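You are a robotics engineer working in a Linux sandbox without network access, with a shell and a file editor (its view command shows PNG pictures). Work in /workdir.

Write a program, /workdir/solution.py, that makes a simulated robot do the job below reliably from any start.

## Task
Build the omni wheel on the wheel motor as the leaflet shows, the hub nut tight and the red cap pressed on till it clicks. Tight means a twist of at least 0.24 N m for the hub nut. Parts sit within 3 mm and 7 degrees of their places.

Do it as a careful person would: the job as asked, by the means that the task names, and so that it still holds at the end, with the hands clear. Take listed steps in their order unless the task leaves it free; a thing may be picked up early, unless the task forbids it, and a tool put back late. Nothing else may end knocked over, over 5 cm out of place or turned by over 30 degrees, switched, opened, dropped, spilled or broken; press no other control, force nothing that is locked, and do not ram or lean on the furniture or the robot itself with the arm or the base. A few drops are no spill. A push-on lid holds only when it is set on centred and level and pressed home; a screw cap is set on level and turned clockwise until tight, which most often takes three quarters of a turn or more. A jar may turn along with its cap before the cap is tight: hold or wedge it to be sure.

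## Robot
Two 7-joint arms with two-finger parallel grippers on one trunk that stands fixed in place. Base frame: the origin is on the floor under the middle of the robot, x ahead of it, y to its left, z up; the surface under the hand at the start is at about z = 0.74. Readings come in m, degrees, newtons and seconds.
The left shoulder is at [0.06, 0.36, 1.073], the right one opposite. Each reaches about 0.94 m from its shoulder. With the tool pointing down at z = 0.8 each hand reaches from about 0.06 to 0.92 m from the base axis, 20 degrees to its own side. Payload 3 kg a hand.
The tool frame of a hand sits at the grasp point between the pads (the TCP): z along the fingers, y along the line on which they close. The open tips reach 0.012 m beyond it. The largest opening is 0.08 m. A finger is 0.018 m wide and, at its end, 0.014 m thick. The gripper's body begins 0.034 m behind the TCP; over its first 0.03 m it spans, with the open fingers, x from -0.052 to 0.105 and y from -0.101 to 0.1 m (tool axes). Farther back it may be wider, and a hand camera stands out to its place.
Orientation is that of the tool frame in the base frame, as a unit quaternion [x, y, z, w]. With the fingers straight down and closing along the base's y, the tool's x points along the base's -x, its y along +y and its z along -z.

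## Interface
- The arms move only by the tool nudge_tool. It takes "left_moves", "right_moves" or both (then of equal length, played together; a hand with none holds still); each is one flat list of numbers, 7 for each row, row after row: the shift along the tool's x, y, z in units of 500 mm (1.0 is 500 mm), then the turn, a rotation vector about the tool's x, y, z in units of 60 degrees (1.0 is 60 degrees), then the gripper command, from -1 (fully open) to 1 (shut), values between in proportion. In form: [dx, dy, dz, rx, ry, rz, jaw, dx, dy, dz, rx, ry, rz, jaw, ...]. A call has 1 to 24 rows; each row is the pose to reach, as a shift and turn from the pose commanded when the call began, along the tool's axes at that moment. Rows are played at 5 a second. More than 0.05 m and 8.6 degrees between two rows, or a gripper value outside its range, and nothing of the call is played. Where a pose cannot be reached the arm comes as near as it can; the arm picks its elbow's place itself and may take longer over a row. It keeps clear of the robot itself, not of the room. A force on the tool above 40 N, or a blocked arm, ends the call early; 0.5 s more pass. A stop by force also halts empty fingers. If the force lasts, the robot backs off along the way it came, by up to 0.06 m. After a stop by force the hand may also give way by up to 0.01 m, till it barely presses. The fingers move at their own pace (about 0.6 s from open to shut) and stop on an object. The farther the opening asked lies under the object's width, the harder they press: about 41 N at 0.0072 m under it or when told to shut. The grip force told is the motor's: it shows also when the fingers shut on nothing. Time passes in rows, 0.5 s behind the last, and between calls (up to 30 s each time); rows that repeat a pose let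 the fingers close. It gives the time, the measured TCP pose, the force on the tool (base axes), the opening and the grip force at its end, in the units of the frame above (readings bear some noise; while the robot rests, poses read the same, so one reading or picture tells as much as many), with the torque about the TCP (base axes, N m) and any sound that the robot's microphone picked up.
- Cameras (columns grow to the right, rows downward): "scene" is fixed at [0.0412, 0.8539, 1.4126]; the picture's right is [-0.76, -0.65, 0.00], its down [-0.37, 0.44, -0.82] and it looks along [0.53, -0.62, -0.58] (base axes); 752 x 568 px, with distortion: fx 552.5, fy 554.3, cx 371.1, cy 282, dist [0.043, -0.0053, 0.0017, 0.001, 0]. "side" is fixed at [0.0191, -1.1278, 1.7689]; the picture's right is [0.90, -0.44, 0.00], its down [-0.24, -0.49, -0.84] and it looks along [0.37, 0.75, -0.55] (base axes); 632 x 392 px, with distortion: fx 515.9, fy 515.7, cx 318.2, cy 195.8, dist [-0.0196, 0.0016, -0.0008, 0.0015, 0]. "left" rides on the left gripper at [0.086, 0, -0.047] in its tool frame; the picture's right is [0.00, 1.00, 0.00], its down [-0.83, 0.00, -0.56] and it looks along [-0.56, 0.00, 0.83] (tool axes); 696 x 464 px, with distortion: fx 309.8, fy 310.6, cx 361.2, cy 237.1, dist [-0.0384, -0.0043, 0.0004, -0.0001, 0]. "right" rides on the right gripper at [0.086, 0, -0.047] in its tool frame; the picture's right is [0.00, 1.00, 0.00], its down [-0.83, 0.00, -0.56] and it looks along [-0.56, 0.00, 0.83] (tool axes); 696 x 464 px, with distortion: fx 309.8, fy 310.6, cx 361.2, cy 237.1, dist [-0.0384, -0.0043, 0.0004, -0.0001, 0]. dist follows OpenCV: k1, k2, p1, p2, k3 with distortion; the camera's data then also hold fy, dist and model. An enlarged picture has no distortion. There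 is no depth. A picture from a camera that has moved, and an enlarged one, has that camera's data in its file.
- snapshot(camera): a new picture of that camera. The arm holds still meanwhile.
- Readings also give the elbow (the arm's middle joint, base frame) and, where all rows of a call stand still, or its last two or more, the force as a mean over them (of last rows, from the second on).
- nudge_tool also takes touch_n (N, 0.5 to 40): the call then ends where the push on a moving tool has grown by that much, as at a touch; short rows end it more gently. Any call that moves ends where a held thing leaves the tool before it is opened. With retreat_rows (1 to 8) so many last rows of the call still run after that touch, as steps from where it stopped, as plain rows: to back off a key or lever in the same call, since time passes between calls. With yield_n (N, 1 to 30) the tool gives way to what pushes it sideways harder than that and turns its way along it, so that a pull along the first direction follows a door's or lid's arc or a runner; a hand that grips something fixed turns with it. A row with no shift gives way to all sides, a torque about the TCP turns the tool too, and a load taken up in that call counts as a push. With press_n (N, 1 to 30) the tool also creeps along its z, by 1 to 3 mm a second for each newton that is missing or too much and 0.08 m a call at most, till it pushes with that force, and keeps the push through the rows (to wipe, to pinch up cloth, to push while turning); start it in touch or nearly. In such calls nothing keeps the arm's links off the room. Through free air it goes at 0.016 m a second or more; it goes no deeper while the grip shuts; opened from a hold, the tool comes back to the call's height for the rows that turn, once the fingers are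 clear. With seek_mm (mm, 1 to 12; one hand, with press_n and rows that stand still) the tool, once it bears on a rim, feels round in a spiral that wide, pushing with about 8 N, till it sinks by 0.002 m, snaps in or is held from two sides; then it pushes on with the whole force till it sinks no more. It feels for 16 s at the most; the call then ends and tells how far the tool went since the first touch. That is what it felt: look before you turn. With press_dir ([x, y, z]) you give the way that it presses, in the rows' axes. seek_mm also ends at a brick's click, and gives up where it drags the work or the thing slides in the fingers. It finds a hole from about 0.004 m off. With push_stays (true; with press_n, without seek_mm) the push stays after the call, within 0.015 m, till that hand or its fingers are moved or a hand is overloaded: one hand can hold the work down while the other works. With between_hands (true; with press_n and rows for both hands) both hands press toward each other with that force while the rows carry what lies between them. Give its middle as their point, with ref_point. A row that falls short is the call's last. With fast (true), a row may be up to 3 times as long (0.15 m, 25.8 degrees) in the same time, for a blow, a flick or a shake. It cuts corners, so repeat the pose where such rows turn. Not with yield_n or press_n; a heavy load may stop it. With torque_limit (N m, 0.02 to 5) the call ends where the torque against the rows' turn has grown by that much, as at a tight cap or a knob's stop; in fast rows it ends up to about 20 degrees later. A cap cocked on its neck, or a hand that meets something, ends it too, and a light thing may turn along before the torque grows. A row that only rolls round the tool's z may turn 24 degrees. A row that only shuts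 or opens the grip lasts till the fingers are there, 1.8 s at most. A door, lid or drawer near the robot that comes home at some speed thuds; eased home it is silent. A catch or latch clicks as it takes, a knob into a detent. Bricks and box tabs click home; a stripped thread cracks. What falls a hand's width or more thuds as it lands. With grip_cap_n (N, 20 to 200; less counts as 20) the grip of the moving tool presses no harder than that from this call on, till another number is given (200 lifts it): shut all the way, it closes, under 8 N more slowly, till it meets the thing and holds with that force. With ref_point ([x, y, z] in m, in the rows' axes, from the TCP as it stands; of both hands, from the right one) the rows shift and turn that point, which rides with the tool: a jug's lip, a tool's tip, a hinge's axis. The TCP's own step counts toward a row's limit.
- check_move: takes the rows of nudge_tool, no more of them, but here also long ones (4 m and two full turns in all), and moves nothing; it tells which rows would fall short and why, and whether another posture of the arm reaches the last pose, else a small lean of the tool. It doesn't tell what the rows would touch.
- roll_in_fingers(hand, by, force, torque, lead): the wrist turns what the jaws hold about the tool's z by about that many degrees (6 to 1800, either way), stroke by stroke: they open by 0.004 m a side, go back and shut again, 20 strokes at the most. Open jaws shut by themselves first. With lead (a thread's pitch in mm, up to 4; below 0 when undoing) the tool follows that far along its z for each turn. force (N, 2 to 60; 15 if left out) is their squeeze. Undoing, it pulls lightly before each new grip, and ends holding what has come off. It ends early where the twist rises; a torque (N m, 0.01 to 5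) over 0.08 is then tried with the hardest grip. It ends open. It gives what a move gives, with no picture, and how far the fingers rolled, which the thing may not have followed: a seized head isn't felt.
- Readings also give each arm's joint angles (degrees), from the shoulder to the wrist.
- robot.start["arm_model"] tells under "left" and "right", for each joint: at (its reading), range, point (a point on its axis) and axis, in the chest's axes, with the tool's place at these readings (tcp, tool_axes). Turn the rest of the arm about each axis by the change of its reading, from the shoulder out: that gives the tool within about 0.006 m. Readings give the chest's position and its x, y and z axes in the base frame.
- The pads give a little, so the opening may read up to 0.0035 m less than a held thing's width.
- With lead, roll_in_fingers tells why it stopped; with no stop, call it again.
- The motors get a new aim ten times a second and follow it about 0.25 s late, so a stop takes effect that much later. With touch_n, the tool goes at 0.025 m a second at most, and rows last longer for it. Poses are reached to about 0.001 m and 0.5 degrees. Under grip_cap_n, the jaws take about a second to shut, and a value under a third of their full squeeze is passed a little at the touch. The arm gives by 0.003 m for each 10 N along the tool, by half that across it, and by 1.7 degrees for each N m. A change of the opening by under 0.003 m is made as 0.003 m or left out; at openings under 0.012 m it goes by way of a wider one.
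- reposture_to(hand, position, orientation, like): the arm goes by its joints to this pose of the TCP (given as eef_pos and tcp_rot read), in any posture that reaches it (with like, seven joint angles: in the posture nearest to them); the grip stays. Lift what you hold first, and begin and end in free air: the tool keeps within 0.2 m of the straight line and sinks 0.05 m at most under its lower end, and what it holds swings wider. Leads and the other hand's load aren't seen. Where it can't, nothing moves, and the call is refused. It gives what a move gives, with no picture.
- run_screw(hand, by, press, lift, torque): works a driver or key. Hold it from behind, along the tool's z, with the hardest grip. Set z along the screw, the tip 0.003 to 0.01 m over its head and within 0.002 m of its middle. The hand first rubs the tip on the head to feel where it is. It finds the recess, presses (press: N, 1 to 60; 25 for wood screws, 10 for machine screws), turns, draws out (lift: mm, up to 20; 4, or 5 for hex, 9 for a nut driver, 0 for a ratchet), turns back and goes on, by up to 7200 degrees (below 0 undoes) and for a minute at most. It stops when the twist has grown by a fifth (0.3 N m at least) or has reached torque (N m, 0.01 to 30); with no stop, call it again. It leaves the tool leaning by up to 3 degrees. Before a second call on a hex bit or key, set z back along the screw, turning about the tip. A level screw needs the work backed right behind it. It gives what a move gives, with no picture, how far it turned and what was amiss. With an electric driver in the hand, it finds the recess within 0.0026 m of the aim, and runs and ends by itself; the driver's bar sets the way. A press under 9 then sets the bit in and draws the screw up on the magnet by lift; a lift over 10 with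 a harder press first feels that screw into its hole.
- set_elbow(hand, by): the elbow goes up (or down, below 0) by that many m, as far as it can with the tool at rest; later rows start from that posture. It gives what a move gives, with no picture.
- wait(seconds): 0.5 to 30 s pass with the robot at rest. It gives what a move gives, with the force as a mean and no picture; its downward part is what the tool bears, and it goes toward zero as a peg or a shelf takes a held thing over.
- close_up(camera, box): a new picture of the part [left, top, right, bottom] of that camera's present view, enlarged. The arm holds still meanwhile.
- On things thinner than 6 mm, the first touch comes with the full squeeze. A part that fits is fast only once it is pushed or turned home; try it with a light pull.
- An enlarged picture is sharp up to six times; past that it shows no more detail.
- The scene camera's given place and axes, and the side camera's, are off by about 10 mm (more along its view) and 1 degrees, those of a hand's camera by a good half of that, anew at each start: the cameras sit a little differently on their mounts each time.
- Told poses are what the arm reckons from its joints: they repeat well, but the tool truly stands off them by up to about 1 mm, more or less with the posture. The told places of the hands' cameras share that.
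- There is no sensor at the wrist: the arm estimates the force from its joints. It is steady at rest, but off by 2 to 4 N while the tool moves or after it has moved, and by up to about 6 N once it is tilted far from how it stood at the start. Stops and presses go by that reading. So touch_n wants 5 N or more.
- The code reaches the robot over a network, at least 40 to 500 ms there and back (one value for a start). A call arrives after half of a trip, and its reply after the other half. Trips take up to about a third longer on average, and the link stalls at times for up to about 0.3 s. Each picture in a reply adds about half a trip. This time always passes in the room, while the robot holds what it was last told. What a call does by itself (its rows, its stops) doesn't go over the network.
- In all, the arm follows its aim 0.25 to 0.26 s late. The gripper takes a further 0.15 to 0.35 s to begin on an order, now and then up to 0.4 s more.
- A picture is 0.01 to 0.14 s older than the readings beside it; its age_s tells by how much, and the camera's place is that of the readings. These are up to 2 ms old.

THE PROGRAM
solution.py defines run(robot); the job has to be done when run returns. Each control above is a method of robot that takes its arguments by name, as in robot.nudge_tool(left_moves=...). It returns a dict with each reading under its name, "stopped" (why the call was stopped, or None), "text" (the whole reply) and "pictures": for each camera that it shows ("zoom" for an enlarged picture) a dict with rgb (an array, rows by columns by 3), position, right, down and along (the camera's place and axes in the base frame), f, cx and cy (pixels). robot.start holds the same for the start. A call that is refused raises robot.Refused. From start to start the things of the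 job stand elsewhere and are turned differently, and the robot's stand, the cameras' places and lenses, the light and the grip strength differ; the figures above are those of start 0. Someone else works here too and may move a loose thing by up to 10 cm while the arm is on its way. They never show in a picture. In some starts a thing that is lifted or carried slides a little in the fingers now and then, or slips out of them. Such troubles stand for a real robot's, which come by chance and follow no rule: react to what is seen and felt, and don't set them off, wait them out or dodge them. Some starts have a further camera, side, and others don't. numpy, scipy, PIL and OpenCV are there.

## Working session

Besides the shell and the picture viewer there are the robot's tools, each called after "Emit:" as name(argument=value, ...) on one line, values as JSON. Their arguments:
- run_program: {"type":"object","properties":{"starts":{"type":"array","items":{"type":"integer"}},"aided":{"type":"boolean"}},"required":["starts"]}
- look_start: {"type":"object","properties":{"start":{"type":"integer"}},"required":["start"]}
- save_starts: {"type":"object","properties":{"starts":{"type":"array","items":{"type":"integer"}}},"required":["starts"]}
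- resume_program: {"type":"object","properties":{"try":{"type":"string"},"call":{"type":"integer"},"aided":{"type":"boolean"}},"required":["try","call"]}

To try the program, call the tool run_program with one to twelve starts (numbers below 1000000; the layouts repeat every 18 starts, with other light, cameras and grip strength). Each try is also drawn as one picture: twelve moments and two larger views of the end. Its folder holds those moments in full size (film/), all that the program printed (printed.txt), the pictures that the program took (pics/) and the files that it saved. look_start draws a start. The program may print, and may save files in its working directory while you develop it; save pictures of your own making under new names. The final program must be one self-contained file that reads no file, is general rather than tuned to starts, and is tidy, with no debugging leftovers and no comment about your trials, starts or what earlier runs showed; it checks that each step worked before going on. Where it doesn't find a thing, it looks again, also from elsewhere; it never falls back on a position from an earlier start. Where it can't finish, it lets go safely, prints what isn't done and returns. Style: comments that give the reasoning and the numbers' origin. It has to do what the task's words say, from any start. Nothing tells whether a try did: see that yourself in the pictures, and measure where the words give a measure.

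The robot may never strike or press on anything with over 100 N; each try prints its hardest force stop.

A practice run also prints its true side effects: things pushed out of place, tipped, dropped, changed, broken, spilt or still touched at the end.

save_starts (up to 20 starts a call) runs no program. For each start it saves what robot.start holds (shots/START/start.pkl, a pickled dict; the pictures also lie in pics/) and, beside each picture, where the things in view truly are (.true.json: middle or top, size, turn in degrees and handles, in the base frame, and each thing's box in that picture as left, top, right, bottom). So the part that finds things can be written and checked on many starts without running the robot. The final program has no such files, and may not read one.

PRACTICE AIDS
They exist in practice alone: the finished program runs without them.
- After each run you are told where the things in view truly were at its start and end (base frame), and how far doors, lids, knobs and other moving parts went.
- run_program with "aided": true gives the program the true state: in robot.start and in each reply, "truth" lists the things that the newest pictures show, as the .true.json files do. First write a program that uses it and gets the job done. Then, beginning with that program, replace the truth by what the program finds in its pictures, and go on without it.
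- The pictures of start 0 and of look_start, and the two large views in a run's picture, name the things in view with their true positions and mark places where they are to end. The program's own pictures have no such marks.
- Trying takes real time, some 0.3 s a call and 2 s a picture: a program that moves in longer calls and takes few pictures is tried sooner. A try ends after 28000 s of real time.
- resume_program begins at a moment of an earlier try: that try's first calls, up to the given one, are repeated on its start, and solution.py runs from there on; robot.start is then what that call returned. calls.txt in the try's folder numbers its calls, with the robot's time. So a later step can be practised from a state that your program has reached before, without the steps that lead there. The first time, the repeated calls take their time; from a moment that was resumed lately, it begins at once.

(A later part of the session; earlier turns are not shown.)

```bash
cd /workdir; cat src/a_base.py src/f_arm.py
```

```text
import re
from contextlib import suppress
from copy import copy
from dataclasses import dataclass
from functools import cached_property

import cv2
import numpy as np
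from numpy.linalg import inv
from scipy.spatial.transform import Rotation

MM = 0.001
UP = np.array([0.0, 0.0, 1.0])


# --------------------------------------------------------------------------
# Poses: 4 x 4 matrices, lengths in metres, angles in degrees
# --------------------------------------------------------------------------

def pose(axes=None, at=(0, 0, 0)):
    T = np.eye(4)
    if axes is not None:
        T[:3, :3] = axes
    T[:3, 3] = at
    return T


def shift(x=0.0, y=0.0, z=0.0):
    return pose(at=(x, y, z))


def turn(axis, degrees):
    c, s = np.cos(np.radians(degrees)), np.sin(np.radians(degrees))
    i, j = {"x": (1, 2), "y": (2, 0), "z": (0, 1)}[axis]
    T = np.eye(4)
    T[i, i], T[i, j], T[j, i], T[j, j] = c, -s, s, c
    return T


def carry(T, points):
    return np.asarray(points) @ T[:3, :3].T + T[:3, 3]


def raised(T, height):
    return shift(z=height) @ T


def unit(v):
    return v / np.maximum(np.linalg.norm(v, axis=-1, keepdims=True), 1e-12)


def nudged(T, step):
    """T after a shift and a turn (rotation vector, radians) about its origin, in the outer axes."""
    return pose(Rotation.from_rotvec(step[3:]).as_matrix() @ T[:3, :3], T[:3, 3] + step[:3])


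def step_between(A, B):
    """The step for which nudged(A, step) is B."""
    return np.r_[B[:3, 3] - A[:3, 3], Rotation.from_matrix(B[:3, :3] @ A[:3, :3].T).as_rotvec()]


def apart(A, B):
    """Distance and angle between two poses."""
    step = step_between(A, B)
    return np.linalg.norm(step[:3]), np.degrees(np.linalg.norm(step[3:]))


def heading(v):
    return np.degrees(np.arctan2(v[1], v[0]))


def levelled(T):
    return shift(*T[:3, 3]) @ turn("z", heading(T[:3, 0]))


def angle_between(a, b):
    return np.degrees(np.arccos(np.clip(unit(a) @ unit(b), -1, 1)))


def wrapped(degrees):
    return (degrees + 180) % 360 - 180


# --------------------------------------------------------------------------
# The arms
# --------------------------------------------------------------------------

FINGERS_DOWN = turn("y", 180)  # the camera is then on the robot's side
WIDE_OPEN = 0.08
ROW_SHIFT, ROW_TURN = 0.04, 8.0  # a little under the 0.05 m and 8.6 degrees that a row may have
ROWS_A_CALL = 24
GIVE = 0.5 * MM  # how far the told pose runs ahead of a pressing hand, for each newton


class Trouble(Exception):
    """A step did not go as planned; the text says what was seen or felt."""


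class GiveUp(Exception):
    """Trying again won't help."""


def hand_pose(at, yaw=0.0, pitch=0.0, roll=0.0):
    """Fingers down and turned by yaw. A pitch over 0 leans the wrist away from the camera's side."""
    return shift(*at) @ turn("z", yaw) @ turn("x", roll) @ turn("y", pitch) @ FINGERS_DOWN


def lean_and_yaw(T):
    """A tool pose as a lean (rotation vector) of a hand that points down with some yaw."""
    axis = np.cross(-UP, T[:3, 2])
    lean = unit(axis) * np.arctan2(np.linalg.norm(axis), -T[2, 2])
    return lean, heading(-Rotation.from_rotvec(-lean).apply(T[:3, 0].copy()))


class Joints:
    """An arm's kinematics, for many postures at once."""

    def __init__(self, model, chest):
        self.rest = np.radians(model["at"])
        self.low, self.high = np.radians(model["range"]).T
        self.points = carry(chest, model["point"])
        self.axes = unit(np.array(model["axis"]) @ chest[:3, :3].T)
        axes = Rotation.from_matrix(np.array(model["tool_axes"]).T).as_matrix()
        self.tool = chest @ pose(axes, model["tcp"])

    def forward(self, q):
        """Tool poses and Jacobians."""
        T = np.tile(np.eye(4), (len(q), 1, 1))
        points, axes = [], []
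        for point, axis, angle in zip(self.points, self.axes, (q - self.rest).T):
            points.append(T[:, :3, :3] @ point + T[:, :3, 3])
            axes.append(T[:, :3, :3] @ axis)
            hinge = np.tile(np.eye(4), (len(q), 1, 1))
            hinge[:, :3, :3] = Rotation.from_rotvec(angle[:, None] * axis).as_matrix()
            hinge[:, :3, 3] = point - hinge[:, :3, :3] @ point
            T = T @ hinge
        T, points, axes = T @ self.tool, np.stack(points, 1), np.stack(axes, 1)
        jacobian = np.concatenate([np.cross(axes, T[:, None, :3, 3] - points), axes], 2)
        return T, jacobian.transpose(0, 2, 1)

    def solve(self, goals, q):
        """Postures for the tool poses, by least joint motion from q, and their strain.

        A strain of 0 is easy. It grows near a joint's end, near a stretched or
        lined-up posture, and steeply where the pose is missed."""
        weights = np.array([1, 1, 1, 0.3, 0.3, 0.3])  # a radian counts like 0.3 m
        for _ in range(25):
            q = np.clip(q, self.low, self.high)
            T, jacobian = self.forward(q)
            twist = Rotation.from_matrix(goals[:, :3, :3] @ T[:, :3, :3].transpose(0, 2, 1)).as_rotvec()
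            miss = np.c_[goals[:, :3, 3] - T[:, :3, 3], twist] * weights
            room = np.degrees(np.minimum(q - self.low, self.high - q))
            jacobian = jacobian * weights[:, None]
            eased = jacobian.transpose(0, 2, 1) * np.clip(room / 40, 0.1, 1)[:, :, None] ** 2
            q = q + (eased @ np.linalg.solve(jacobian @ eased + 1e-4 * np.eye(6), miss[:, :, None]))[:, :, 0].clip(-0.2, 0.2)
        agility = np.linalg.svd(jacobian, compute_uv=False)[:, -1]
        return q, ((np.clip(1 - room / 20, 0, 1) ** 2).sum(1) + np.clip(1 - agility / 0.09, 0, 1) ** 2
                   + np.linalg.norm(miss, axis=1) / 0.004)


class Arm:
    """One arm: its last readings, and the pose it was told, from which a call's rows count."""

    def __init__(self, robot, side):
        self.robot, self.side = robot, side
        self.outward = 1 if side == "left" else -1
        chest = pose(np.array(robot.start["chest axes"]).T, robot.start["chest position"])
        self.joints = Joints(robot.start["arm_model"][side], chest)
        self.shoulder = self.joints.points[0]
        self.heard = ""
        self.read(robot.start)
        self.aim, self.jaw = self.tool, self.opening
        self.lens = dict(robot.start["pictures"][side])
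        self.picture_size = np.array(self.lens.pop("rgb").shape[1::-1])
        self.mount = CAMERA_MOUNT  # the camera's pose in the tool frame, till it is measured
        self.load, self.hold = None, None  # the part in the fingers, and its pose in the tool frame

    def read(self, reply):
        def value(name):
            return np.array(reply[f"{self.side}_{name}"], float)

        self.tool = pose(Rotation.from_quat(value("tcp_rot")).as_matrix(), value("eef_pos"))
        self.force, self.moment = value("contact_force"), value("moment")
        self.opening, self.squeeze = float(value("opening")), float(value("gripper_force"))
        self.angles = np.radians(value("joint angles"))
        self.heard += str(reply.get("heard", ""))

    def bearing(self, point):
        return heading(np.asarray(point) - self.shoulder)

    def wound_yaw(self, T):
        """Lean and yaw, the yaw within the one turn that the wrist's last joint covers."""
        lean, yaw = lean_and_yaw(T)
        middle = self.bearing(T[:3, 3] - 0.2 * T[:3, 2]) - 45 * self.outward
        return lean, middle + wrapped(yaw - middle)

    def between(self, A, B, fractions):
        """Poses on the straight way from A to B, turning the way round that the wrist allows."""
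        (lean_a, yaw_a), (lean_b, yaw_b) = self.wound_yaw(A), self.wound_yaw(B)
        t = np.asarray(fractions)[:, None]
        poses = np.tile(np.eye(4), (len(t), 1, 1))
        yaws = Rotation.from_rotvec(np.radians(yaw_a + t * (yaw_b - yaw_a)) * UP)
        poses[:, :3, :3] = (Rotation.from_rotvec(lean_a + t * (lean_b - lean_a)) * yaws).as_matrix()
        poses = poses @ FINGERS_DOWN
        poses[:, :3, 3] = A[:3, 3] + t * (B[:3, 3] - A[:3, 3])
        return poses

    def rows_between(self, A, B, step=ROW_SHIFT):
        (lean_a, yaw_a), (lean_b, yaw_b) = self.wound_yaw(A), self.wound_yaw(B)
        tip, spin = np.degrees(np.linalg.norm(lean_b - lean_a)), abs(yaw_b - yaw_a)
        count = int(max(apart(A, B)[0] / step, np.hypot(tip, spin + 0.4 * tip) / ROW_TURN)) + 1
        return list(self.between(A, B, np.arange(1, count + 1) / count))

    def postures(self, poses):
        """Joint angles and strain for each pose, sought from the plain posture with the elbow up."""
        plain = [[-self.outward * self.bearing(T[:3, 3]), 30, 0, 100, 0, 50,
                  self.outward * (self.wound_yaw(T)[1] - self.bearing(T[:3, 3]))] for T in poses]
        return self.joints.solve(np.array(poses), np.radians(plain))

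    def moves(self, poses, jaws):
        rows, spin = [], np.zeros(3)
        for T, jaw in zip(poses, jaws):
            step = step_between(np.eye(4), inv(self.aim) @ T)
            # Past half a turn, the rotation vector has to grow on and not jump to the other side.
            spin = min(step[3:], step[3:] - 2 * np.pi * unit(step[3:]), key=lambda v: np.linalg.norm(v - spin))
            rows += [*(step[:3] / 0.5), *(np.degrees(spin) / 60), np.clip(1 - 2 * jaw / WIDE_OPEN, -1, 1)]
        return {f"{self.side}_moves": [float(number) for number in rows]}

    def out_of_reach(self, route):
        """The robot's own verdict: the first pose of the route that it can't get to, or None."""
        each = ROWS_A_CALL // len(route)
        poses = [T for A, B in zip([self.aim, *route], route)
                 for T in self.between(A, B, np.arange(1, each + 1) / each)]
        try:
            verdict = self.robot.check_move(**self.moves(poses, [self.jaw] * len(poses)))["text"]
        except self.robot.Refused:
            return route[-1]
        short = re.search(r"fall short: row (\d+)", verdict)
        if short:
            note("  short", verdict[:5], verdict[verdict.find("("):][:150])
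        return route[(int(short[1]) - 1) // each] if short else None

    def play(self, poses, jaws=None, **options):
        """Play rows, in as many calls as it takes. Gives why the robot stopped, or None."""
        jaws = [self.jaw] * len(poses) if jaws is None else jaws
        for first in range(0, len(poses), ROWS_A_CALL):
            rows = slice(first, first + ROWS_A_CALL)
            reply = self.robot.nudge_tool(**self.moves(poses[rows], jaws[rows]), **options)
            self.read(reply)
            self.aim, self.jaw = poses[rows][-1], jaws[rows][-1]
            distance, angle = apart(self.aim, self.tool)
            if reply["stopped"] or "press_n" in options or distance > 0.01 or angle > 3:
                self.aim = self.tool
                return reply["stopped"] or (None if "press_n" in options else "the arm fell short")
            if np.linalg.norm(self.force) < 6:  # in free air the readings correct the reckoned aim
                self.aim = nudged(self.aim, (0.3 if distance < 1.5 * MM else 1) * step_between(self.aim, self.tool))
        return None

    def go(self, *route, jaw=None, step=ROW_SHIFT):
        """Through free air, from pose to pose."""
        self.jaw = self.jaw if jaw is None else jaw
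        rows = []
        for A, B in zip([self.aim, *route], route):
            rows += rows[-1:] + self.rows_between(A, B, step)  # a corner's row comes twice, or it is cut
        stopped = self.play(rows)
        if stopped:
            raise Trouble(f"the {self.side} arm stopped on its way: {stopped}")

    def home_in(self, T, **options):
        """A short move that counts from where the hand is, so it makes up for the arm's lag."""
        self.aim = self.tool
        return self.play(self.rows_between(self.aim, T, 0.006), **options)

    def feel_down(self, T, touch=8):
        """Down to T and up to 4 mm past it, slowly at the end, till it touches. Gives the height over T."""
        self.aim, near = self.tool, raised(T, min(4 * MM, self.tool[2, 3] - T[2, 3]))
        rows = self.rows_between(self.aim, near, 5 * MM) + self.rows_between(near, raised(T, -4 * MM), 1.4 * MM)
        self.play(rows, touch_n=touch)
        return self.tool[2, 3] - T[2, 3]

    def press_down(self, force, rows, **options):
        """Press, then take the load off again."""
        T = self.aim
        down = [float(number) for number in self.aim[:3, :3].T @ -UP]
        self.play([self.aim] * rows, press_n=force, press_dir=down, **options)
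        note("  pressed", (step_between(T, self.tool)[:3] / MM).round(1), self.force)
        self.play([raised(self.aim, GIVE * max(self.force[2], 0))])
        note("  eased", (step_between(T, self.tool)[:3] / MM).round(1), self.force)
        self.aim = self.tool

    def roll(self, **options):
        """Turn what is between the fingers, stroke by stroke. Gives why the robot stopped, or None."""
        reply = self.robot.roll_in_fingers(hand=self.side, **options)
        self.read(reply)
        self.aim, self.jaw = self.tool, self.opening
        return reply["stopped"]

    def straighten(self):
        """Go back to the plain posture where the elbow has wandered round. Wants much free air."""
        plain = self.postures([self.aim])[0][0]
        if np.degrees(np.abs(self.angles - plain)).max() > 70:
            note("straighten", self.side, np.degrees(self.angles).round())
            with suppress(self.robot.Refused):
                self.read(self.robot.reposture_to(
                    hand=self.side, position=self.aim[:3, 3].tolist(), like=np.degrees(plain).tolist(),
                    orientation=Rotation.from_matrix(self.aim[:3, :3]).as_quat().tolist()))
                self.aim = self.tool
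            note("  now", np.degrees(self.angles).round())

    def set_jaw(self, opening, **options):
        self.play([self.aim] * 2, [opening] * 2, **options)

    def rest(self, seconds=0.5):
        self.read(self.robot.wait(seconds=seconds))

    def looking_at(self, point, distance, yaw, pitch=0.0, roll=0.0):
        """The tool pose that has the point in the middle of the picture."""
        T = hand_pose((0, 0, 0), yaw, pitch, roll)
        return shift(*(point - carry(T @ self.mount, [0, 0, distance]))) @ T

    def picture(self, points=None):
        """A picture from this hand: the whole view, or the part round the points, enlarged."""
        if points is None:
            picture = self.robot.snapshot(camera=self.side)["pictures"][self.side]
        else:
            lens, size = self.lens, self.picture_size
            local = carry(inv(self.tool @ self.mount), points)
            flat = (local[:, :2] / local[:, 2:].clip(0.01)).clip(-1.5, 1.5)
            flat *= 1 + lens["dist"][0] * (flat ** 2).sum(1, keepdims=True)
            pixels = (flat * lens["f"] + [lens["cx"], lens["cy"]]).clip(0, size)
            half = size * np.clip((np.ptp(pixels, axis=0) / size).max(), 1 / 6, 0.98) / 2  # sharp up to six times
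            middle = ((pixels.min(0) + pixels.max(0)) / 2).clip(half, size - half)
            box = [int(edge) for edge in (*(middle - half), *(middle + half))]
            picture = self.robot.close_up(camera=self.side, box=box)["pictures"]["zoom"]
        view = View(picture)
        # The picture tells the hand's axes with one more digit than the readings do.
        self.tool = pose((view.camera @ inv(CAMERA_MOUNT))[:3, :3], self.tool[:3, 3])
        view.camera = self.tool @ self.mount
        view.blinds = [(finger_solids(self.opening), self.tool)]
        return view


def ball(centre, radius):
    """A few points that span a ball, to say what a picture should show."""
    return np.asarray(centre) + radius * np.r_[np.eye(3), -np.eye(3)]
```

```bash
cd /workdir; cat src/g_bench.py src/h_plan.py
```

```text
# --------------------------------------------------------------------------
# The bench: what stands where, and how the hands get about
# --------------------------------------------------------------------------

KIT = ("block", "rack", *PLATE_HEIGHT, *RING_HEIGHT)
ON_BENCH = leeway([10, 10, 1.5], [0.3, 0.3, 10])
FOUND = 0.5  # edge support from which a fit is believed


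@dataclass(eq=False)
class Thing:
    kind: str
    pose: np.ndarray
    holder: "Thing" = None  # the rack, block or motor that it sits on

    @property
    def shape(self):
        return SHAPES[self.kind]

    @property
    def at(self):
        return self.pose[:3, 3]


def filled(kind):
    """The thing's shape; of a rack or block, the edges that show whether it is full or not."""
    shape = Shape().add(SHAPES[kind], np.eye(4))
    part, places = CONTENTS.get(kind, (None, []))
    for place in places:
        shape.add(SHAPES[part], place, edges=False)
    return shape


def span(shape, T, margin):
    """Points that a picture has to show to have the shape in it, with a margin."""
    return (carry(T, shape.corners)[:, None] + ball(np.zeros(3), margin)).reshape(-1, 3)


class Bench:
    def __init__(self, robot):
        self.robot = robot
        self.arms = [Arm(robot, "left"), Arm(robot, "right")]
        self.z = 0.74  # as the task gives it, till the motor's foot is measured
        self.things = []
        self.motor = None
        self.hues = {}  # of the bench top, for each hand's camera
        self.unparked = list(self.arms)

    def loose(self, kind):
        return [thing for thing in self.things if thing.kind == kind and thing.holder is not self.motor]

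    def on(self, holder):
        return [thing for thing in self.things if thing.holder is holder]

    def blinds(self, *but):
        return [(thing.shape, thing.pose) for thing in self.things if thing not in but]

    def cloud(self, *but):
        return np.concatenate([np.zeros((0, 3))] + [carry(T, shape.cloud) for shape, T in self.blinds(*but)])

    def move(self, thing, T):
        """Note a new pose; what sits on the thing goes along."""
        change = T @ inv(thing.pose)
        for each in (thing, *self.on(thing)):
            each.pose = change @ each.pose

    def forget(self, thing):
        self.things = [each for each in self.things if thing not in (each, each.holder)]

    def clearance(self, shape, T, cloud, most=0.03):
        """How far the shape at T keeps from the cloud and the bench top, up to `most`."""
        local = carry(inv(T), cloud)
        near = ((local > shape.corners.min(0) - most) & (local < shape.corners.max(0) + most)).all(1)
        return min(shape.distance(local[near]).min(initial=most), carry(T, shape.corners)[:, 2].min() - self.z)

    # ---- getting about

    def route(self, arm, goal):
        """Up, across and down, no higher than it takes to pass everything by 2 cm."""
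        cloud = self.cloud()
        hand = Shape().add(HAND_BODY, np.eye(4), False).add(finger_solids(arm.opening), np.eye(4), False)
        if arm.load:
            low, high = arm.load.shape.corners.min(0) / MM, arm.load.shape.corners.max(0) / MM
            hand.box(*np.c_[low, high].ravel(), frame=arm.hold)
        start = arm.aim
        for z in min(start[2, 3], goal[2, 3]) + np.arange(0, 0.35, 0.02):
            A, B = (raised(T, max(z - T[2, 3], 0)) for T in (start, goal))
            if all(self.clearance(hand, T, cloud) > 0.02 for T in [A, *arm.rows_between(A, B, 0.02)][::-1]):
                break
        return [T for T, height in ((A, z - start[2, 3]), (B, z - goal[2, 3])) if height > MM] + [goal]

    def make_room(self, arm):
        for other in self.unparked:
            if other is not arm:
                self.park(other)

    def out_of_reach(self, arm, route):
        self.make_room(arm)
        return arm.out_of_reach(route)

    def travel(self, arm, goal, jaw=None):
        route = self.route(arm, goal)
        if self.out_of_reach(arm, route) is not None:
            self.park(arm)
            route = self.route(arm, goal)
            if self.out_of_reach(arm, route) is not None:
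                raise Trouble(f"the {arm.side} arm can't get there")
        self.unparked = [arm]
        arm.go(*route, jaw=jaw)

    def park(self, arm):
        """Beside its own shoulder, out of the other arm's way and high above the bench."""
        rest = hand_pose((arm.shoulder[0] + 0.3, arm.shoulder[1] + 0.19 * arm.outward, self.z + 0.36), 20 * arm.outward)
        arm.go(*self.route(arm, rest))
        arm.straighten()
        self.unparked = [other for other in self.unparked if other is not arm]

    def look_at(self, point, distance, yaws=range(0, 360, 45), pitches=(-15, 0, 20), arms=None, dislike=lambda eye: 0):
        """Bring a hand's camera to an easy pose that looks down on the point. Gives that arm, or None."""
        cloud, choices = self.cloud(), []
        for arm in arms or self.arms:
            poses = [arm.looking_at(point, distance, arm.bearing(point) + yaw, pitch) for yaw in yaws for pitch in pitches]
            for T, strain in zip(poses, arm.postures(poses)[1]):
                if strain < 1 and self.clearance(HAND_BODY, T, cloud, 0.07) > 0.06:
                    eye = (T @ arm.mount)[:3, 3]
                    choices.append((strain + apart(arm.tool, T)[1] / 400 + angle_between(eye - point, UP) / 100 + dislike(eye)
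                                    + np.linalg.norm(point - arm.shoulder) + 0.1 * (arm not in self.unparked), arm, T))
        for _, arm, T in sorted(choices, key=lambda choice: choice[0])[:6]:
            if self.out_of_reach(arm, self.route(arm, T)) is None:
                self.unparked = [arm]
                arm.go(*self.route(arm, T), jaw=None if arm.load else WIDE_OPEN)
                return arm
        return None

    # ---- finding things

    def overview(self, arm):
        """The hand camera's whole view, and its hues against the bench top's."""
        view = arm.picture()
        hues = hue_picture(view)
        if arm not in self.hues:
            self.hues[arm] = bench_hue(view, self.z)
        return view, hues - self.hues[arm]

    def spot(self, arm, kind, view, hues, spread=ON_BENCH):
        """Enlarge the likeliest patches till the thing's edges fit one. Gives the thing or None."""
        shape = filled(kind)
        view.blinds, own = view.blinds + self.blinds(), view.blinds
        guesses = candidates(kind, view, hues, self.z)
        view.blinds = own
        for merit, rough in guesses[:3]:
            if merit < 0.6 * guesses[0][0] or merit < (0.15 if kind in PLATE_HEIGHT else 0.4):
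                break
            if view.sees(carry(rough, shape.cloud), self.blinds()).mean() < 0.8:
                continue
            zoom = arm.picture(span(shape, rough, 0.015))
            T, support = pin_down(kind, shape, rough, zoom, 0.025, spread, self.blinds())
            note("spot", kind, f"merit {merit:.2f} support {support:.2f}", T, see=(zoom, [(shape, T)]))
            if support > FOUND:
                thing = Thing(kind, T)
                self.things.append(thing)
                self.count_contents(thing, zoom)
                return thing
        return None

    def count_contents(self, holder, view):
        kind, places = CONTENTS.get(holder.kind, (None, []))
        for place in places:
            T, support = fit(SHAPES[kind], holder.pose @ place, [view], leeway([0.5] * 3, [1] * 3), self.blinds(), MM)
            note("  holds", kind, f"{support:.2f}")
            if support > 0.3:
                self.things.append(Thing(kind, holder.pose @ place, holder))

    def survey(self, kinds, about=None):
        """Look for these things, first round a point and then all over the bench. Gives those not found."""
        kinds = list(kinds)
        points = [self.motor.at + (x, y, 0) for x in (0, 0.15, -0.2) for y in (-0.2, 0.25, 0)]
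        if about is not None:
            points = [np.r_[about[:2], self.z]] + sorted(points, key=lambda point: np.linalg.norm(point - about))
        for point in points:
            arm = self.look_at(point, 0.45) if kinds else None
            if arm:
                view, hues = self.overview(arm)
                kinds = [kind for kind in kinds if not self.spot(arm, kind, view, hues)]
        return kinds

    def locate(self, kind, about, hunches=()):
        """Look for a part that fell near a point, then farther and farther off. Gives its pose or None."""
        about = np.r_[about[:2], self.z]
        others = [np.array([x, y, self.z]) for x in (0.42, 0.62, 0.82) for y in np.arange(-0.45, 0.7, 0.22)]
        eye = np.zeros(3)
        for point in [about] * 3 + sorted(others, key=lambda point: np.linalg.norm(point - about)):
            arm = self.look_at(point, 0.34, dislike=lambda new: 2 * (np.linalg.norm(new - eye) < 0.14))
            if not arm:
                continue
            view = without_edges_of(self.blinds(), arm.picture())
            eye, looks = view.eye, []
            for rough in [*hunches, *self.sightings(kind, point, view)]:
                zoom = self.enlarge(arm, kind, rough)
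                T, support = examine(kind, rough, [zoom], self.blinds())
                note("  look", kind, f"{support:.2f}", T, see=(zoom, [(SHAPES[kind], T)]))
                looks.append((support, T, zoom))
                if support > 0.7:
                    break
            hunches = ()
            for support, T, zoom in sorted(looks, key=lambda look: -look[0])[:2]:
                # A second picture from another side gives the depth and sorts out chance likenesses.
                arm = support > 0.35 and self.look_at(T[:3, 3], 0.26, dislike=lambda new: (
                    2 * (angle_between(new - T[:3, 3], eye - T[:3, 3]) < 20) + 3 * self.hidden(kind, T, new)))
                if arm:
                    second = self.enlarge(arm, kind, T)
                    T, support = examine(kind, T, [zoom, second], self.blinds())
                    note("  second", kind, f"{support:.2f}", T, see=(second, [(SHAPES[kind], T)]))
                    if support > 0.42 and carry(T, SHAPES[kind].cloud)[:, 2].min() > self.z - 4 * MM:
                        return T
        return None

    def hidden(self, kind, T, eye):
        """The share of a part that other things hide from this eye."""
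        points = carry(T, SHAPES[kind].cloud[::8])
        return np.any([shape.hides(carry(inv(B), points), carry(inv(B), eye)) for shape, B in self.blinds()], axis=0).mean()

    def enlarge(self, arm, kind, T):
        radius = np.linalg.norm(SHAPES[kind].corners, axis=1).max()
        return without_edges_of(self.blinds(), arm.picture(ball(T[:3, 3], radius + 0.022)))

    def sightings(self, kind, point, view, most=4):
        """Rough poses of the part round the point, on the bench or on top of something, the likeliest first."""
        grid = (5 if kind in PLATE_HEIGHT else 2.5) * MM
        shifts = disc_of_shifts(0.16, grid)
        cloud = self.cloud(*self.loose("leaflet")) - point
        cloud = cloud[np.abs(cloud[:, :2]).max(1) < 0.2]
        tops = np.zeros((81, 81), np.float32)  # of the known things, in cells of 5 mm
        np.maximum.at(tops, tuple(np.rint(cloud[:, :2].T / 0.005 + 40).astype(int)), cloud[:, 2])
        heights = cv2.dilate(tops, np.ones((3, 3), np.uint8))[tuple(np.rint(shifts[:, :2].T / 0.005 + 40).astype(int))]
        shifts = np.r_[shifts, (shifts + heights[:, None] * UP)[heights > 0.012]]
        guesses = [shift(*point) @ T for rest, period in rests(kind) for T in attitudes(kind, rest, period, 1.3 * grid)]
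        found = []
        for T in sweep(SHAPES[kind], guesses, shifts[view.sees(point + shifts)], grid, [view], keep=60):
            if all(angle_between(T[:3, 3] - view.eye, other[:3, 3] - view.eye) > 3.5 for other in found):
                found.append(T)
        return found[:most]

    def free_spots(self, part):
        """A few places on bare bench, well clear of the wheel and handy for both arms."""
        handy = np.array([0.45, 0.0, self.z])
        radius, cloud, spots = np.linalg.norm(part.shape.corners, axis=1).max(), self.cloud(part), []
        for sideways in (0.05, 0.35, -0.3):
            arm = self.look_at(handy + (0.03, sideways, 0), 0.45, yaws=(-45, 0, 45)) if len(spots) < 2 else None
            if not arm:
                continue
            view, hues = self.overview(arm)
            bare = likeness(hues, BENCH_HUE)
            for spot in sorted(handy + disc_of_shifts(0.55, 0.02), key=lambda spot: np.linalg.norm(spot - handy)):
                patch = spot + disc_of_shifts(radius + 0.04, 0.008)
                if (0.38 < spot[0] < 0.7 and np.linalg.norm(spot - self.motor.at) > 0.17 + radius
                        and all(np.linalg.norm(spot - other) > 0.07 for other in (part.at, *spots))
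                        and np.linalg.norm((cloud - spot)[:, :2], axis=1).min() > radius + 0.045
                        and view.sees(patch).all() and sample(bare, view.project(patch)[0][None]).min() > 0.4):
                    spots.append(spot)
        return spots[:4]

    def find_motor_and_leaflet(self):
        """From high up near the robot, where nothing on the bench can be in the way."""
        leaflet, unknown_mount = None, leeway([20, 20, 10], [1, 1, 10])
        for sideways in (0.2, 0.05, 0.4):
            for arm in self.arms:
                self.travel(arm, hand_pose((0.42, sideways * arm.outward, self.z + 0.4), pitch=4), WIDE_OPEN)
                view, hues = self.overview(arm)
                self.motor = self.motor or self.spot(arm, "motor", view, hues, unknown_mount)
                if self.motor and not leaflet:
                    guesses = [shift(*self.motor.at) @ shift(0.2) @ turn("z", yaw) for yaw in range(-30, 31, 3)]
                    T, support = search(SHAPES["leaflet"], guesses, disc_of_shifts(0.3, 8 * MM), 8 * MM, [view],
                                        unknown_mount)
                    note("leaflet", f"{support:.2f}", T)
                    if support > 0.8:
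                        self.things.append(Thing("leaflet", T))
                        return
        if not self.motor:
            raise Trouble("the motor is not to be seen")

    def calibrate(self, arm):
        """Measure how the camera sits on the hand: the motor tells which way is up, the fingers the rest."""
        for yaws in ([0], [-45], [45]):
            if not self.look_at(self.motor.at + 0.06 * UP, 0.3, yaws, arms=[arm]):
                continue
            arm.rest()
            motor_view = arm.picture(span(self.motor.shape, self.motor.pose, 0.025))
            finger_view = arm.picture(carry(arm.tool, [[0, -0.07, 0], [0, 0.07, 0]]))
            motor, support = pin_down("motor", self.motor.shape, self.motor.pose, motor_view, 0.035,
                                      leeway([20, 20, 10], [1, 1, 10]))
            level = nudged(np.eye(4), np.r_[0, 0, 0, np.cross(motor[:3, 2], UP)])
            camera = pose(level[:3, :3] @ motor_view.camera[:3, :3], motor_view.eye)
            finger_view.camera, finger_view.blinds = camera, []
            ray = unit(arm.tool[:3, 3] - finger_view.eye)
            across = np.array([camera[:3, 0], np.cross(ray, camera[:3, 0])])
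            tool, finger_support = search(finger_edges(arm.opening),
                                          [shift(*(ray * depth * MM)) @ arm.tool for depth in range(-20, 21, 2)],
                                          disc_of_shifts(0.02, MM, across), MM, [finger_view],
                                          leeway([10] * 3, [0.01, 0.01, 1]), keep=5)
            note("calibrate", arm.side, f"{support:.2f} {finger_support:.2f}",
                 see=(finger_view, [(finger_edges(arm.opening), tool)]))
            if min(support, finger_support) > 0.65:
                arm.mount = inv(tool) @ camera
                motor = arm.tool @ arm.mount @ inv(motor_view.camera) @ motor
                self.motor.pose = shift(*motor[:3, 3]) @ turn("z", heading(motor[:3, 0]))
                self.z = motor[2, 3]
                note("  mount", (step_between(CAMERA_MOUNT, arm.mount) * [1e3, 1e3, 1e3, 57, 57, 57]).round(2), motor)
                return
        raise Trouble(f"the {arm.side} camera can't be measured in")


# --------------------------------------------------------------------------
# Choosing the hand and the grip
# --------------------------------------------------------------------------

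@dataclass
class Grip:
    tool: np.ndarray  # in the part's frame
    width: float
    opening: float
    cost: float = 0.0
    builds: bool = True  # if not, it only serves to shift the part to a handier place


def tips_at(frame, pitch=0.0):
    """The tool pose whose lowest finger corner is level with the frame's origin, the pads over it."""
    sin, cos = np.sin(np.radians(pitch)), np.cos(np.radians(pitch))
    return frame @ hand_pose((3 * MM * sin, 0, FINGERTIP * cos + 8.8 * MM * abs(sin)), pitch=pitch)


def grips_for(kind):
    """At a pitch over 54 degrees the hand's plug box would meet the bench, under -24 its camera."""
    level = inv(LYING)
    if kind == "roller":
        # By the rubber's end faces, just above the pins. The palm then lies along the wheel's rim,
        # clear of the shaft, and the fingers centre the roller in its gap.
        by_ends = level @ shift(z=2.8 * MM) @ turn("z", 90)
        return ([Grip(tips_at(by_ends, pitch), 36 * MM, 46 * MM, abs(pitch) / 40, pitch == 0) for pitch in (0, -20, 30, 50)]
                + [Grip(tips_at(level @ shift(z=-7 * MM), pitch), 22 * MM, 29 * MM, pitch / 40, False) for pitch in (0, 30, 50)])
    if kind == "dowel":
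        # The hand leans, or its palm would come down on the shaft.
        return ([Grip(tips_at(shift(side * 4.8 * MM, 0, (DOWEL_HALF - 19) * MM), side * 16), 8 * MM, 26 * MM, cost)
                 for side, cost in ((1, 0), (-1, 0.8))]
                + [Grip(tips_at(level @ shift(along * MM, 0, -3.3 * MM), pitch), 8 * MM, 20 * MM, 1.5, pitch > 0)
                   for along, pitch in ((DOWEL_HALF - 10, 50), (0, 0))])
    if kind in PLATE_HEIGHT:
        # By a spoke's neck, the hub on the camera's side: the shaft then rises in front of the palm.
        # The finger has to fit between hub (radius 29) and head (46); a leaning one reaches farther.
        thin, top = kind == "orange plate", PLATE_HEIGHT[kind]
        holds = [(38.4, 0.6 if thin else top - 10.5, yaw, 0) for yaw in (0, 180)]
        holds.append((41, 0.6, 0, 20) if thin else (39.4, top - 6, 0, 25))
        return [Grip(tips_at(turn("z", FIRST_SPOKE[kind] + spoke) @ shift(out * MM, 0, low * MM) @ turn("z", yaw), pitch),
                     9 * MM, 15 * MM, pitch / 20, yaw == 0) for spoke in (0, 60, 120) for out, low, yaw, pitch in holds]
    low, width = {"spacer": 1.5, "nut": 1.5, "cap": 4}[kind], RING_WIDTH[kind] * MM
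    # The grip at -40 degrees is for a part that lies on its side.
    return [Grip(tips_at(shift(-3 * MM * (pitch == -40), 0, low * MM), pitch), width, width + 14 * MM, abs(pitch) / 40)
            for pitch in (0, 12, 25, 40, 51, -18, -40)]


def symmetries(kind):
    """The turns after which the part looks the same."""
    if kind == "roller":
        return [np.eye(4), turn("x", 180)]
    spins = [turn("z", yaw) for yaw in range(0, 360, 180 if kind in PLATE_HEIGHT else 15)]
    if kind in ("dowel", "spacer"):
        return spins + [shift(z=RING_HEIGHT.get(kind, 0) * MM) @ turn("x", 180) @ spin for spin in spins]
    return spins


def alike(kind, A, B):
    """Whether two poses of a part are the same within what the cameras can tell."""
    distance = np.linalg.norm(carry(A, middle_of(kind)) - carry(B, middle_of(kind)))
    angle = min(apart(A @ S, B)[1] if kind in PLATE_HEIGHT else angle_between((A @ S)[:3, 2], B[:3, 2])
                for S in symmetries(kind))
    return distance < 3 * MM and angle < 4


def vacant(places, things):
    return [T for T in places if all(np.linalg.norm(T[:3, 3] - thing.at) > 0.012 for thing in things)]


@dataclass
class Plan:
    arm: Arm
    part: Thing
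    grip: Grip
    pick: np.ndarray  # the tool's pose in the part's frame, with the symmetry that suits
    goal: np.ndarray  # the pose that the part, as gripped, is to get
    cost: float


def backed_off(T, distance):
    """As straight up as the pads' plane allows."""
    return shift(*(distance * unit(UP - T[2, 1] * T[:3, 1]))) @ T


def crowding(bench, T, opening, cloud):
    """The cost of a hand coming down to T: infinite where it would touch, 0 with a centimetre to spare."""
    if T[2, 2] > -0.45 or abs(T[2, 1]) > 0.75:
        return np.inf
    solids = finger_solids(opening, 0)
    above_tips = cloud[cloud[:, 2] > carry(T, solids.corners)[:, 2].min() + 2 * MM]
    fingers = bench.clearance(solids, backed_off(T, 2 * MM), above_tips, 2 * MM)
    if fingers < 0.3 * MM:
        return np.inf
    body = min(bench.clearance(HAND_BODY, backed_off(T, height), cloud, 0.012) for height in (0, 0.025, 0.05, 0.08))
    if body < 2.5 * MM:
        return np.inf
    return (1 - body / 0.012) ** 2 + (1 - fingers / (2 * MM)) ** 2 + abs(T[2, 1])


def in_line_with_shaft(bench, T):
    """The hand's camera can't tell a dowel from the shaft behind it, nor see one behind the shaft."""
    return abs(carry(inv(T), bench.motor.at)[1]) < 9 * MM


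def reach_costs(arm, poses):
    """What it costs the arm to be at each pose, and how far its wrist is wound there."""
    strain = arm.postures(poses)[1]
    wound = np.array([arm.wound_yaw(T)[1] - arm.bearing(T[:3, 3]) + 45 * arm.outward for T in poses]) / 200
    return np.where(strain < 1.6, 1.5 * strain + 0.3 * wound ** 2, np.inf), wound


def options(bench, parts, goals, building=True):
    """All ways for either hand to bring one of the parts to one of the goals, the easiest first."""
    kind, plans = parts[0].kind, []
    clouds = {part: bench.cloud(part) for part in parts}
    for grip in grips_for(kind):
        if building and not grip.builds:
            continue
        picks = [(crowding(bench, part.pose @ S @ grip.tool, grip.opening, clouds[part]), part, S @ grip.tool)
                 for part in parts for S in symmetries(kind)]
        picks = [pick for pick in picks if pick[0] < np.inf]
        places = [(crowding(bench, goal @ S @ grip.tool, grip.width + 5 * MM, clouds[parts[0]])
                   + (kind == "dowel" and in_line_with_shaft(bench, goal @ S @ grip.tool)), goal @ S)
                  for goal in goals for S in symmetries(kind) if picks]
        places = [place for place in places if place[0] < np.inf]
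        for arm in bench.arms if places else []:
            starts = zip(picks, *reach_costs(arm, [part.pose @ pick for _, part, pick in picks]))
            ends = list(zip(places, *reach_costs(arm, [goal @ grip.tool for _, goal in places])))
            for (first, part, pick), reach, wound in starts:
                # Each hand takes from its own end of the rack, which leaves the other what it can reach.
                # But rollers near the motor go first, since the growing wheel shuts them in.
                first += (grip.cost + reach + 0.4 * (arm not in bench.unparked) + 1.5 * np.linalg.norm(part.at - arm.shoulder)
                          - 40 * (part.holder is not None) * max(0.19 - np.linalg.norm(part.at - bench.motor.at), 0))
                plans += [Plan(arm, part, grip, pick, goal, first + second + there + 0.3 * abs(wound - wound_there))
                          for (second, goal), there, wound_there in ends if first + there < np.inf]
    return sorted(plans, key=lambda plan: plan.cost)


def first_in_reach(bench, plans):
    """The first of the plans that the robot itself agrees to, or None."""
    for _ in range(12):
        if not plans:
            break
        plan = plans[0]
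        pick, place = plan.part.pose @ plan.pick, plan.goal @ plan.grip.tool
        missed = bench.out_of_reach(plan.arm, [raised(pick, 0.12), pick, raised(pick, 0.16), raised(place, 0.1), place])
        if missed is None:
            note("plan", plan.part.kind, plan.arm.side, f"cost {plan.cost:.2f} of {len(plans)}",
                 *(f"{lean_and_yaw(T)[1]:.0f}/{angle_between(T[:3, 2], -UP):.0f}" for T in (pick, place)))
            return plan
        plans = [other for other in plans if other.arm is not plan.arm or not any(
            np.linalg.norm((T - missed)[:2, 3]) < 0.03 and np.linalg.norm((T - missed)[:3, :3]) < 0.4
            for T in (other.part.pose @ other.pick, other.goal @ other.grip.tool))]
    return None
```

```bash
cd /workdir; cat dev/tr.sh; sh dev/tr.sh '017*'; cat dev/rec.py
```

```text
cd /workdir; for d in runs/$1; do echo "== $d"; grep -E "${2:-TROUBLE|FOUND|NOPLAN|RETRY|SLID|pressed|set down|straighten|real|thud|DONE|Error|GiveUp|DROP}" $d/notes.txt | sed 's/the commanded pose is now the measured one//; s/arm stopped on its way: stopped//' | cut -c1-${3:-130} | sed 's/{.*//'; done
== runs/017_start0
48 80s   set down cap [ 0.2  0.3 -3.1] [430.  -80.  740.1] y-120.0 t0.0
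449 632s   pressed [-1.  -0.8 -7.4] [-0.8  2.2  3.7]
511 876s   SLID 0.72
516 884s   pressed [ 0.1 -0.7 -0.9] [-9.2  0.4 26.6]
522 894s DONE
522 894s real 845 cpu 62 
== runs/017_start1
376 472s TROUBLE the right  in row 22 (right hand): the held thing left the tool; 
492 730s FOUND roller [839.9 139.4 780.6] y141.9 t48.4 None
492 730s NOPLAN roller
495 740s TROUBLE no hand can get at the roller
499 745s NOPLAN roller
502 746s TROUBLE no hand can get at the roller
506 752s NOPLAN roller
509 753s TROUBLE no hand can get at the roller
513 758s NOPLAN roller
516 759s TROUBLE no hand can get at the roller
520 764s NOPLAN roller
523 765s TROUBLE no hand can get at the roller
    raise GiveUp(reason)
<run_path>.GiveUp: no hand can get at the roller
523 765s real 903 cpu 206 
== runs/017_start2
255 398s TROUBLE the white plate isn't seen in its seat
270 428s FOUND white plate [664.6 140.3 809.7] y89.1 t0.2 None
292 466s TROUBLE the white plate isn't seen in its seat
307 496s FOUND white plate [665.3 140.9 810.3] y90.8 t0.2 None
567 1057s   pressed [-0.4 -0.5 -2.8] [-10.8   4.9  26.3]
573 1067s DONE
573 1067s real 1061 cpu 108 
== runs/017_start3
47 78s   set down nut [0.1 0.2 3. ] [ 390.  -120.   737.8] y-120.0 t0.0
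306 462s    TEXT heard: thud | stopped in row 11 (right hand): the held thing left the tool; 
306 462s TROUBLE the right  in row 11 (right hand): the held thing left the tool; 
316 481s FOUND roller [592.4 -91.9 750.4] y148.2 t88.9 None
316 481s NOPLAN roller
333 519s   set down roller [-0.   0.7  2.7] [ 390.  -220.   748.8] y135.0 t90.0
358 557s straighten left [-147.   61.  130.  145.  -42.   86.   27.]
552 992s   pressed [  1.    0.2 -11.3] [-1.1  7.  27.1]
558 1004s DONE
558 1004s real 935 cpu 80 
== runs/017_start4
241 348s TROUBLE the white plate isn't where it was
252 363s FOUND white plate [580.2 497.5 741. ] y43.2 t0.2 None
452 683s   pressed [-1.  -0.1 -6.6] [ 0.9 -0.5  1.1]
478 726s   pressed [ -0.1  -0.8 -17.2] [-0.6  1.4  2. ]
523 949s   pressed [-0.8 -1.8  3.3] [-11.7   3.1  27.4]
528 954s TROUBLE the cap isn't seen in its seat
539 976s FOUND cap [665.2  40.2 884.8] y63.0 t179.9 None
539 976s NOPLAN cap
544 996s TROUBLE no hand can get at the cap
548 1008s NOPLAN cap
551 1009s TROUBLE no hand can get at the cap
555 1020s NOPLAN cap
558 1022s TROUBLE no hand can get at the cap
562 1033s NOPLAN cap
565 1034s TROUBLE no hand can get at the cap
569 1045s NOPLAN cap
572 1047s TROUBLE no hand can get at the cap
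    raise GiveUp(reason)
<run_path>.GiveUp: no hand can get at the cap
572 1047s real 1014 cpu 113 
== runs/017_start5
48 68s   set down cap [0.8 0.1 1.5] [ 390.  -160.   736.9] y-75.0 t0.0
430 565s TROUBLE the orange plate isn't seen in its seat
484 684s FOUND orange plate [615.3  40.2 832.3] y90.1 t0.2 None
506 717s TROUBLE the orange plate isn't seen in its seat
564 850s FOUND orange plate [615.2  40.2 833.5] y90.2 t0.6 None
586 883s TROUBLE the orange plate isn't seen in its seat
610 942s straighten left [-147.   61.  130.  145.  -42.   86.   27.]
645 1026s FOUND orange plate [615.   41.4 832.8] y89.5 t0.4 None
690 1095s TROUBLE the spacer isn't seen in its seat
702 1117s FOUND spacer [614.4  41.  842. ] y89.9 t0.0 motor
763 1355s   pressed [ 0.1  1.3 -4.3] [-6.3 -3.5 27.6]
769 1365s DONE
769 1365s real 1537 cpu 352 
== runs/017_start6
257 347s TROUBLE the white plate isn't seen in its seat
270 369s FOUND white plate [565.1 189.  809.8] y90.2 t0.1 None
463 634s TROUBLE the orange plate doesn't look as it should
468 644s   set down spacer [ 0.6 -0.3 -0.3] [ 665.2 -114.6  740.5] y-75.0 t0.1
486 666s TROUBLE the orange plate doesn't look as it should
491 677s   set down spacer [ 0.9 -1.  -0. ] [ 665.8 -114.6  740.6] y-75.0 t0.0
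509 697s TROUBLE the orange plate doesn't look as it should
514 708s   set down spacer [ 0.6 -0.1  0.2] [ 666.9 -116.   740.7] y-75.0 t0.0
532 729s TROUBLE the orange plate doesn't look as it should
537 739s   set down spacer [-0.  -0.3 -0.2] [ 667.6 -116.4  740.8] y-75.0 t0.0
555 760s TROUBLE the orange plate doesn't look as it should
560 770s   set down spacer [ 0.3 -0.4 -0.2] [ 667.4 -116.5  740.7] y-75.0 t0.0
578 791s TROUBLE the orange plate doesn't look as it should
    raise GiveUp(reason)
<run_path>.GiveUp: the orange plate doesn't look as it should
578 791s real 778 cpu 81 
== runs/017_start7
47 67s   set down cap [ 0.2  0.2 -3.3] [410.  -60.  740.4] y-60.0 t0.0
275 360s TROUBLE the white plate isn't seen in its seat
287 379s FOUND white plate [714.5  40.  809.7] y88.8 t0.1 None
421 556s NOPLAN roller
438 582s   set down roller [-0.4  0.1  0.1] [390.   60.  751.4] y45.0 t90.0
485 643s TROUBLE the orange plate isn't seen in its seat
500 668s FOUND orange plate [714.1  39.8 831.4] y89.8 t0.1 None
522 700s TROUBLE the orange plate isn't seen in its seat
537 726s FOUND orange plate [714.5  39.4 831.7] y90.6 t0.3 None
559 759s TROUBLE the orange plate isn't seen in its seat
574 786s FOUND orange plate [714.1  39.8 831.8] y90.5 t0.4 None
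675 1075s   SLID 0.60
680 1083s   pressed [ 0.8 -2.3 -2.6] [-9.8  1.7 27.9]
686 1092s DONE
686 1092s real 1168 cpu 163 

# ---- practice recorder (not part of the final program)
import pickle as _pk, time as _tm, traceback as _tb, io as _io
class _Rec:
    def __init__(s, robot):
        s._r=robot; s.start=robot.start; s.Refused=robot.Refused; s.log=[('start',{},s._strip(robot.start))]; s.n=0; s.real={}; s.clock=0
    def _strip(s,r):
        r=dict(r); r['pictures']={c:{k:v for k,v in p.items() if k!='rgb'} for c,p in r['pictures'].items()}; return r
    def __getattr__(s,name):
        f=getattr(s._r,name)
        def call(**kw):
            s.n+=1; t=_tm.time()
            try: r=f(**kw)
            except s.Refused as e:
                s.log.append((name,kw,str(e))); note('REFUSED',name,str(e)); raise
            a=s.real.setdefault(name,[0,0]); a[0]+=1; a[1]=round(a[1]+_tm.time()-t,1); s.clock=r.get('clock',s.clock)
            extra=[l for l in r['text'].split('\n') if not l.startswith(('left_','right_','left joints allow','right joints allow','chest','clock'))]
            if extra and name not in ('snapshot','close_up','check_move'): note('   TEXT',' | '.join(extra).replace("the force on the tool changed by as much as was asked; the commanded pose now lies on the row's line, as far along as the tool got",'touch')[:400])
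            s.log.append((name,kw,s._strip(r))); return r
        return call
_NOTES=[]; _SEEN=[]; _CP=[]
def note(*a,see=None):
    def f(x):
        if isinstance(x,np.ndarray) and x.shape==(4,4): return '%s y%.1f t%.1f'%(np.round(x[:3,3]*1e3,1),heading(x[:3,0]),angle_between(x[:3,2],UP))
        return str(x)
    np.set_printoptions(suppress=True,linewidth=170)
    line='%d %.0fs '%(REC.n,REC.clock)+' '.join(map(f,a)); _NOTES.append(line)
    if globals().get('ECHO'): print(line)
    if see:
        view,items=see; im=np.ascontiguousarray((255*(view.rgb/255.)**0.7).astype(np.uint8))
        for k,(sh,T) in enumerate(items):
            for p in visible_edges(sh,T,view)[1]: cv2.circle(im,tuple(np.rint(p*16).astype(int).tolist()),14,((0,255,0),(255,255,0),(0,255,255))[k%3],-1,cv2.LINE_AA,4)
        cv2.putText(im,line[:70],(3,16),0,.55,(255,255,0),1,cv2.LINE_AA)
        _SEEN.append((REC.n,line,cv2.imencode('.jpg',im[...,::-1],[1,85])[1].tobytes()))
class _P(_pk.Pickler):
    def persistent_id(s,o):
        if o is REC: return 'robot'
        if isinstance(o,type) and globals().get(o.__name__) is o: return o.__name__
class _U(_pk.Unpickler):
    def persistent_load(s,k): return REC if k=='robot' else globals()[k]
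def checkpoint(b):
    f=_io.BytesIO(); _P(f).dump(b); _CP.append((REC.n,f.getvalue())); note('=== checkpoint')
_run=run
def run(robot):
    global REC
    REC=_Rec(robot); t=_tm.time(); c=_tm.process_time()
    try: _run(REC)
    except Exception: note('CRASH',_tb.format_exc()[-900:]); print(_tb.format_exc()[-110:])
    finally:
        note('real %.0f cpu %.0f'%(_tm.time()-t,_tm.process_time()-c),REC.real)
        _pk.dump(REC.log,open('log.pkl','wb')); _pk.dump(_SEEN,open('seen.pkl','wb')); _pk.dump(_CP,open('cp.pkl','wb')); open('notes.txt','w').write('\n'.join(_NOTES)+'\n')
```

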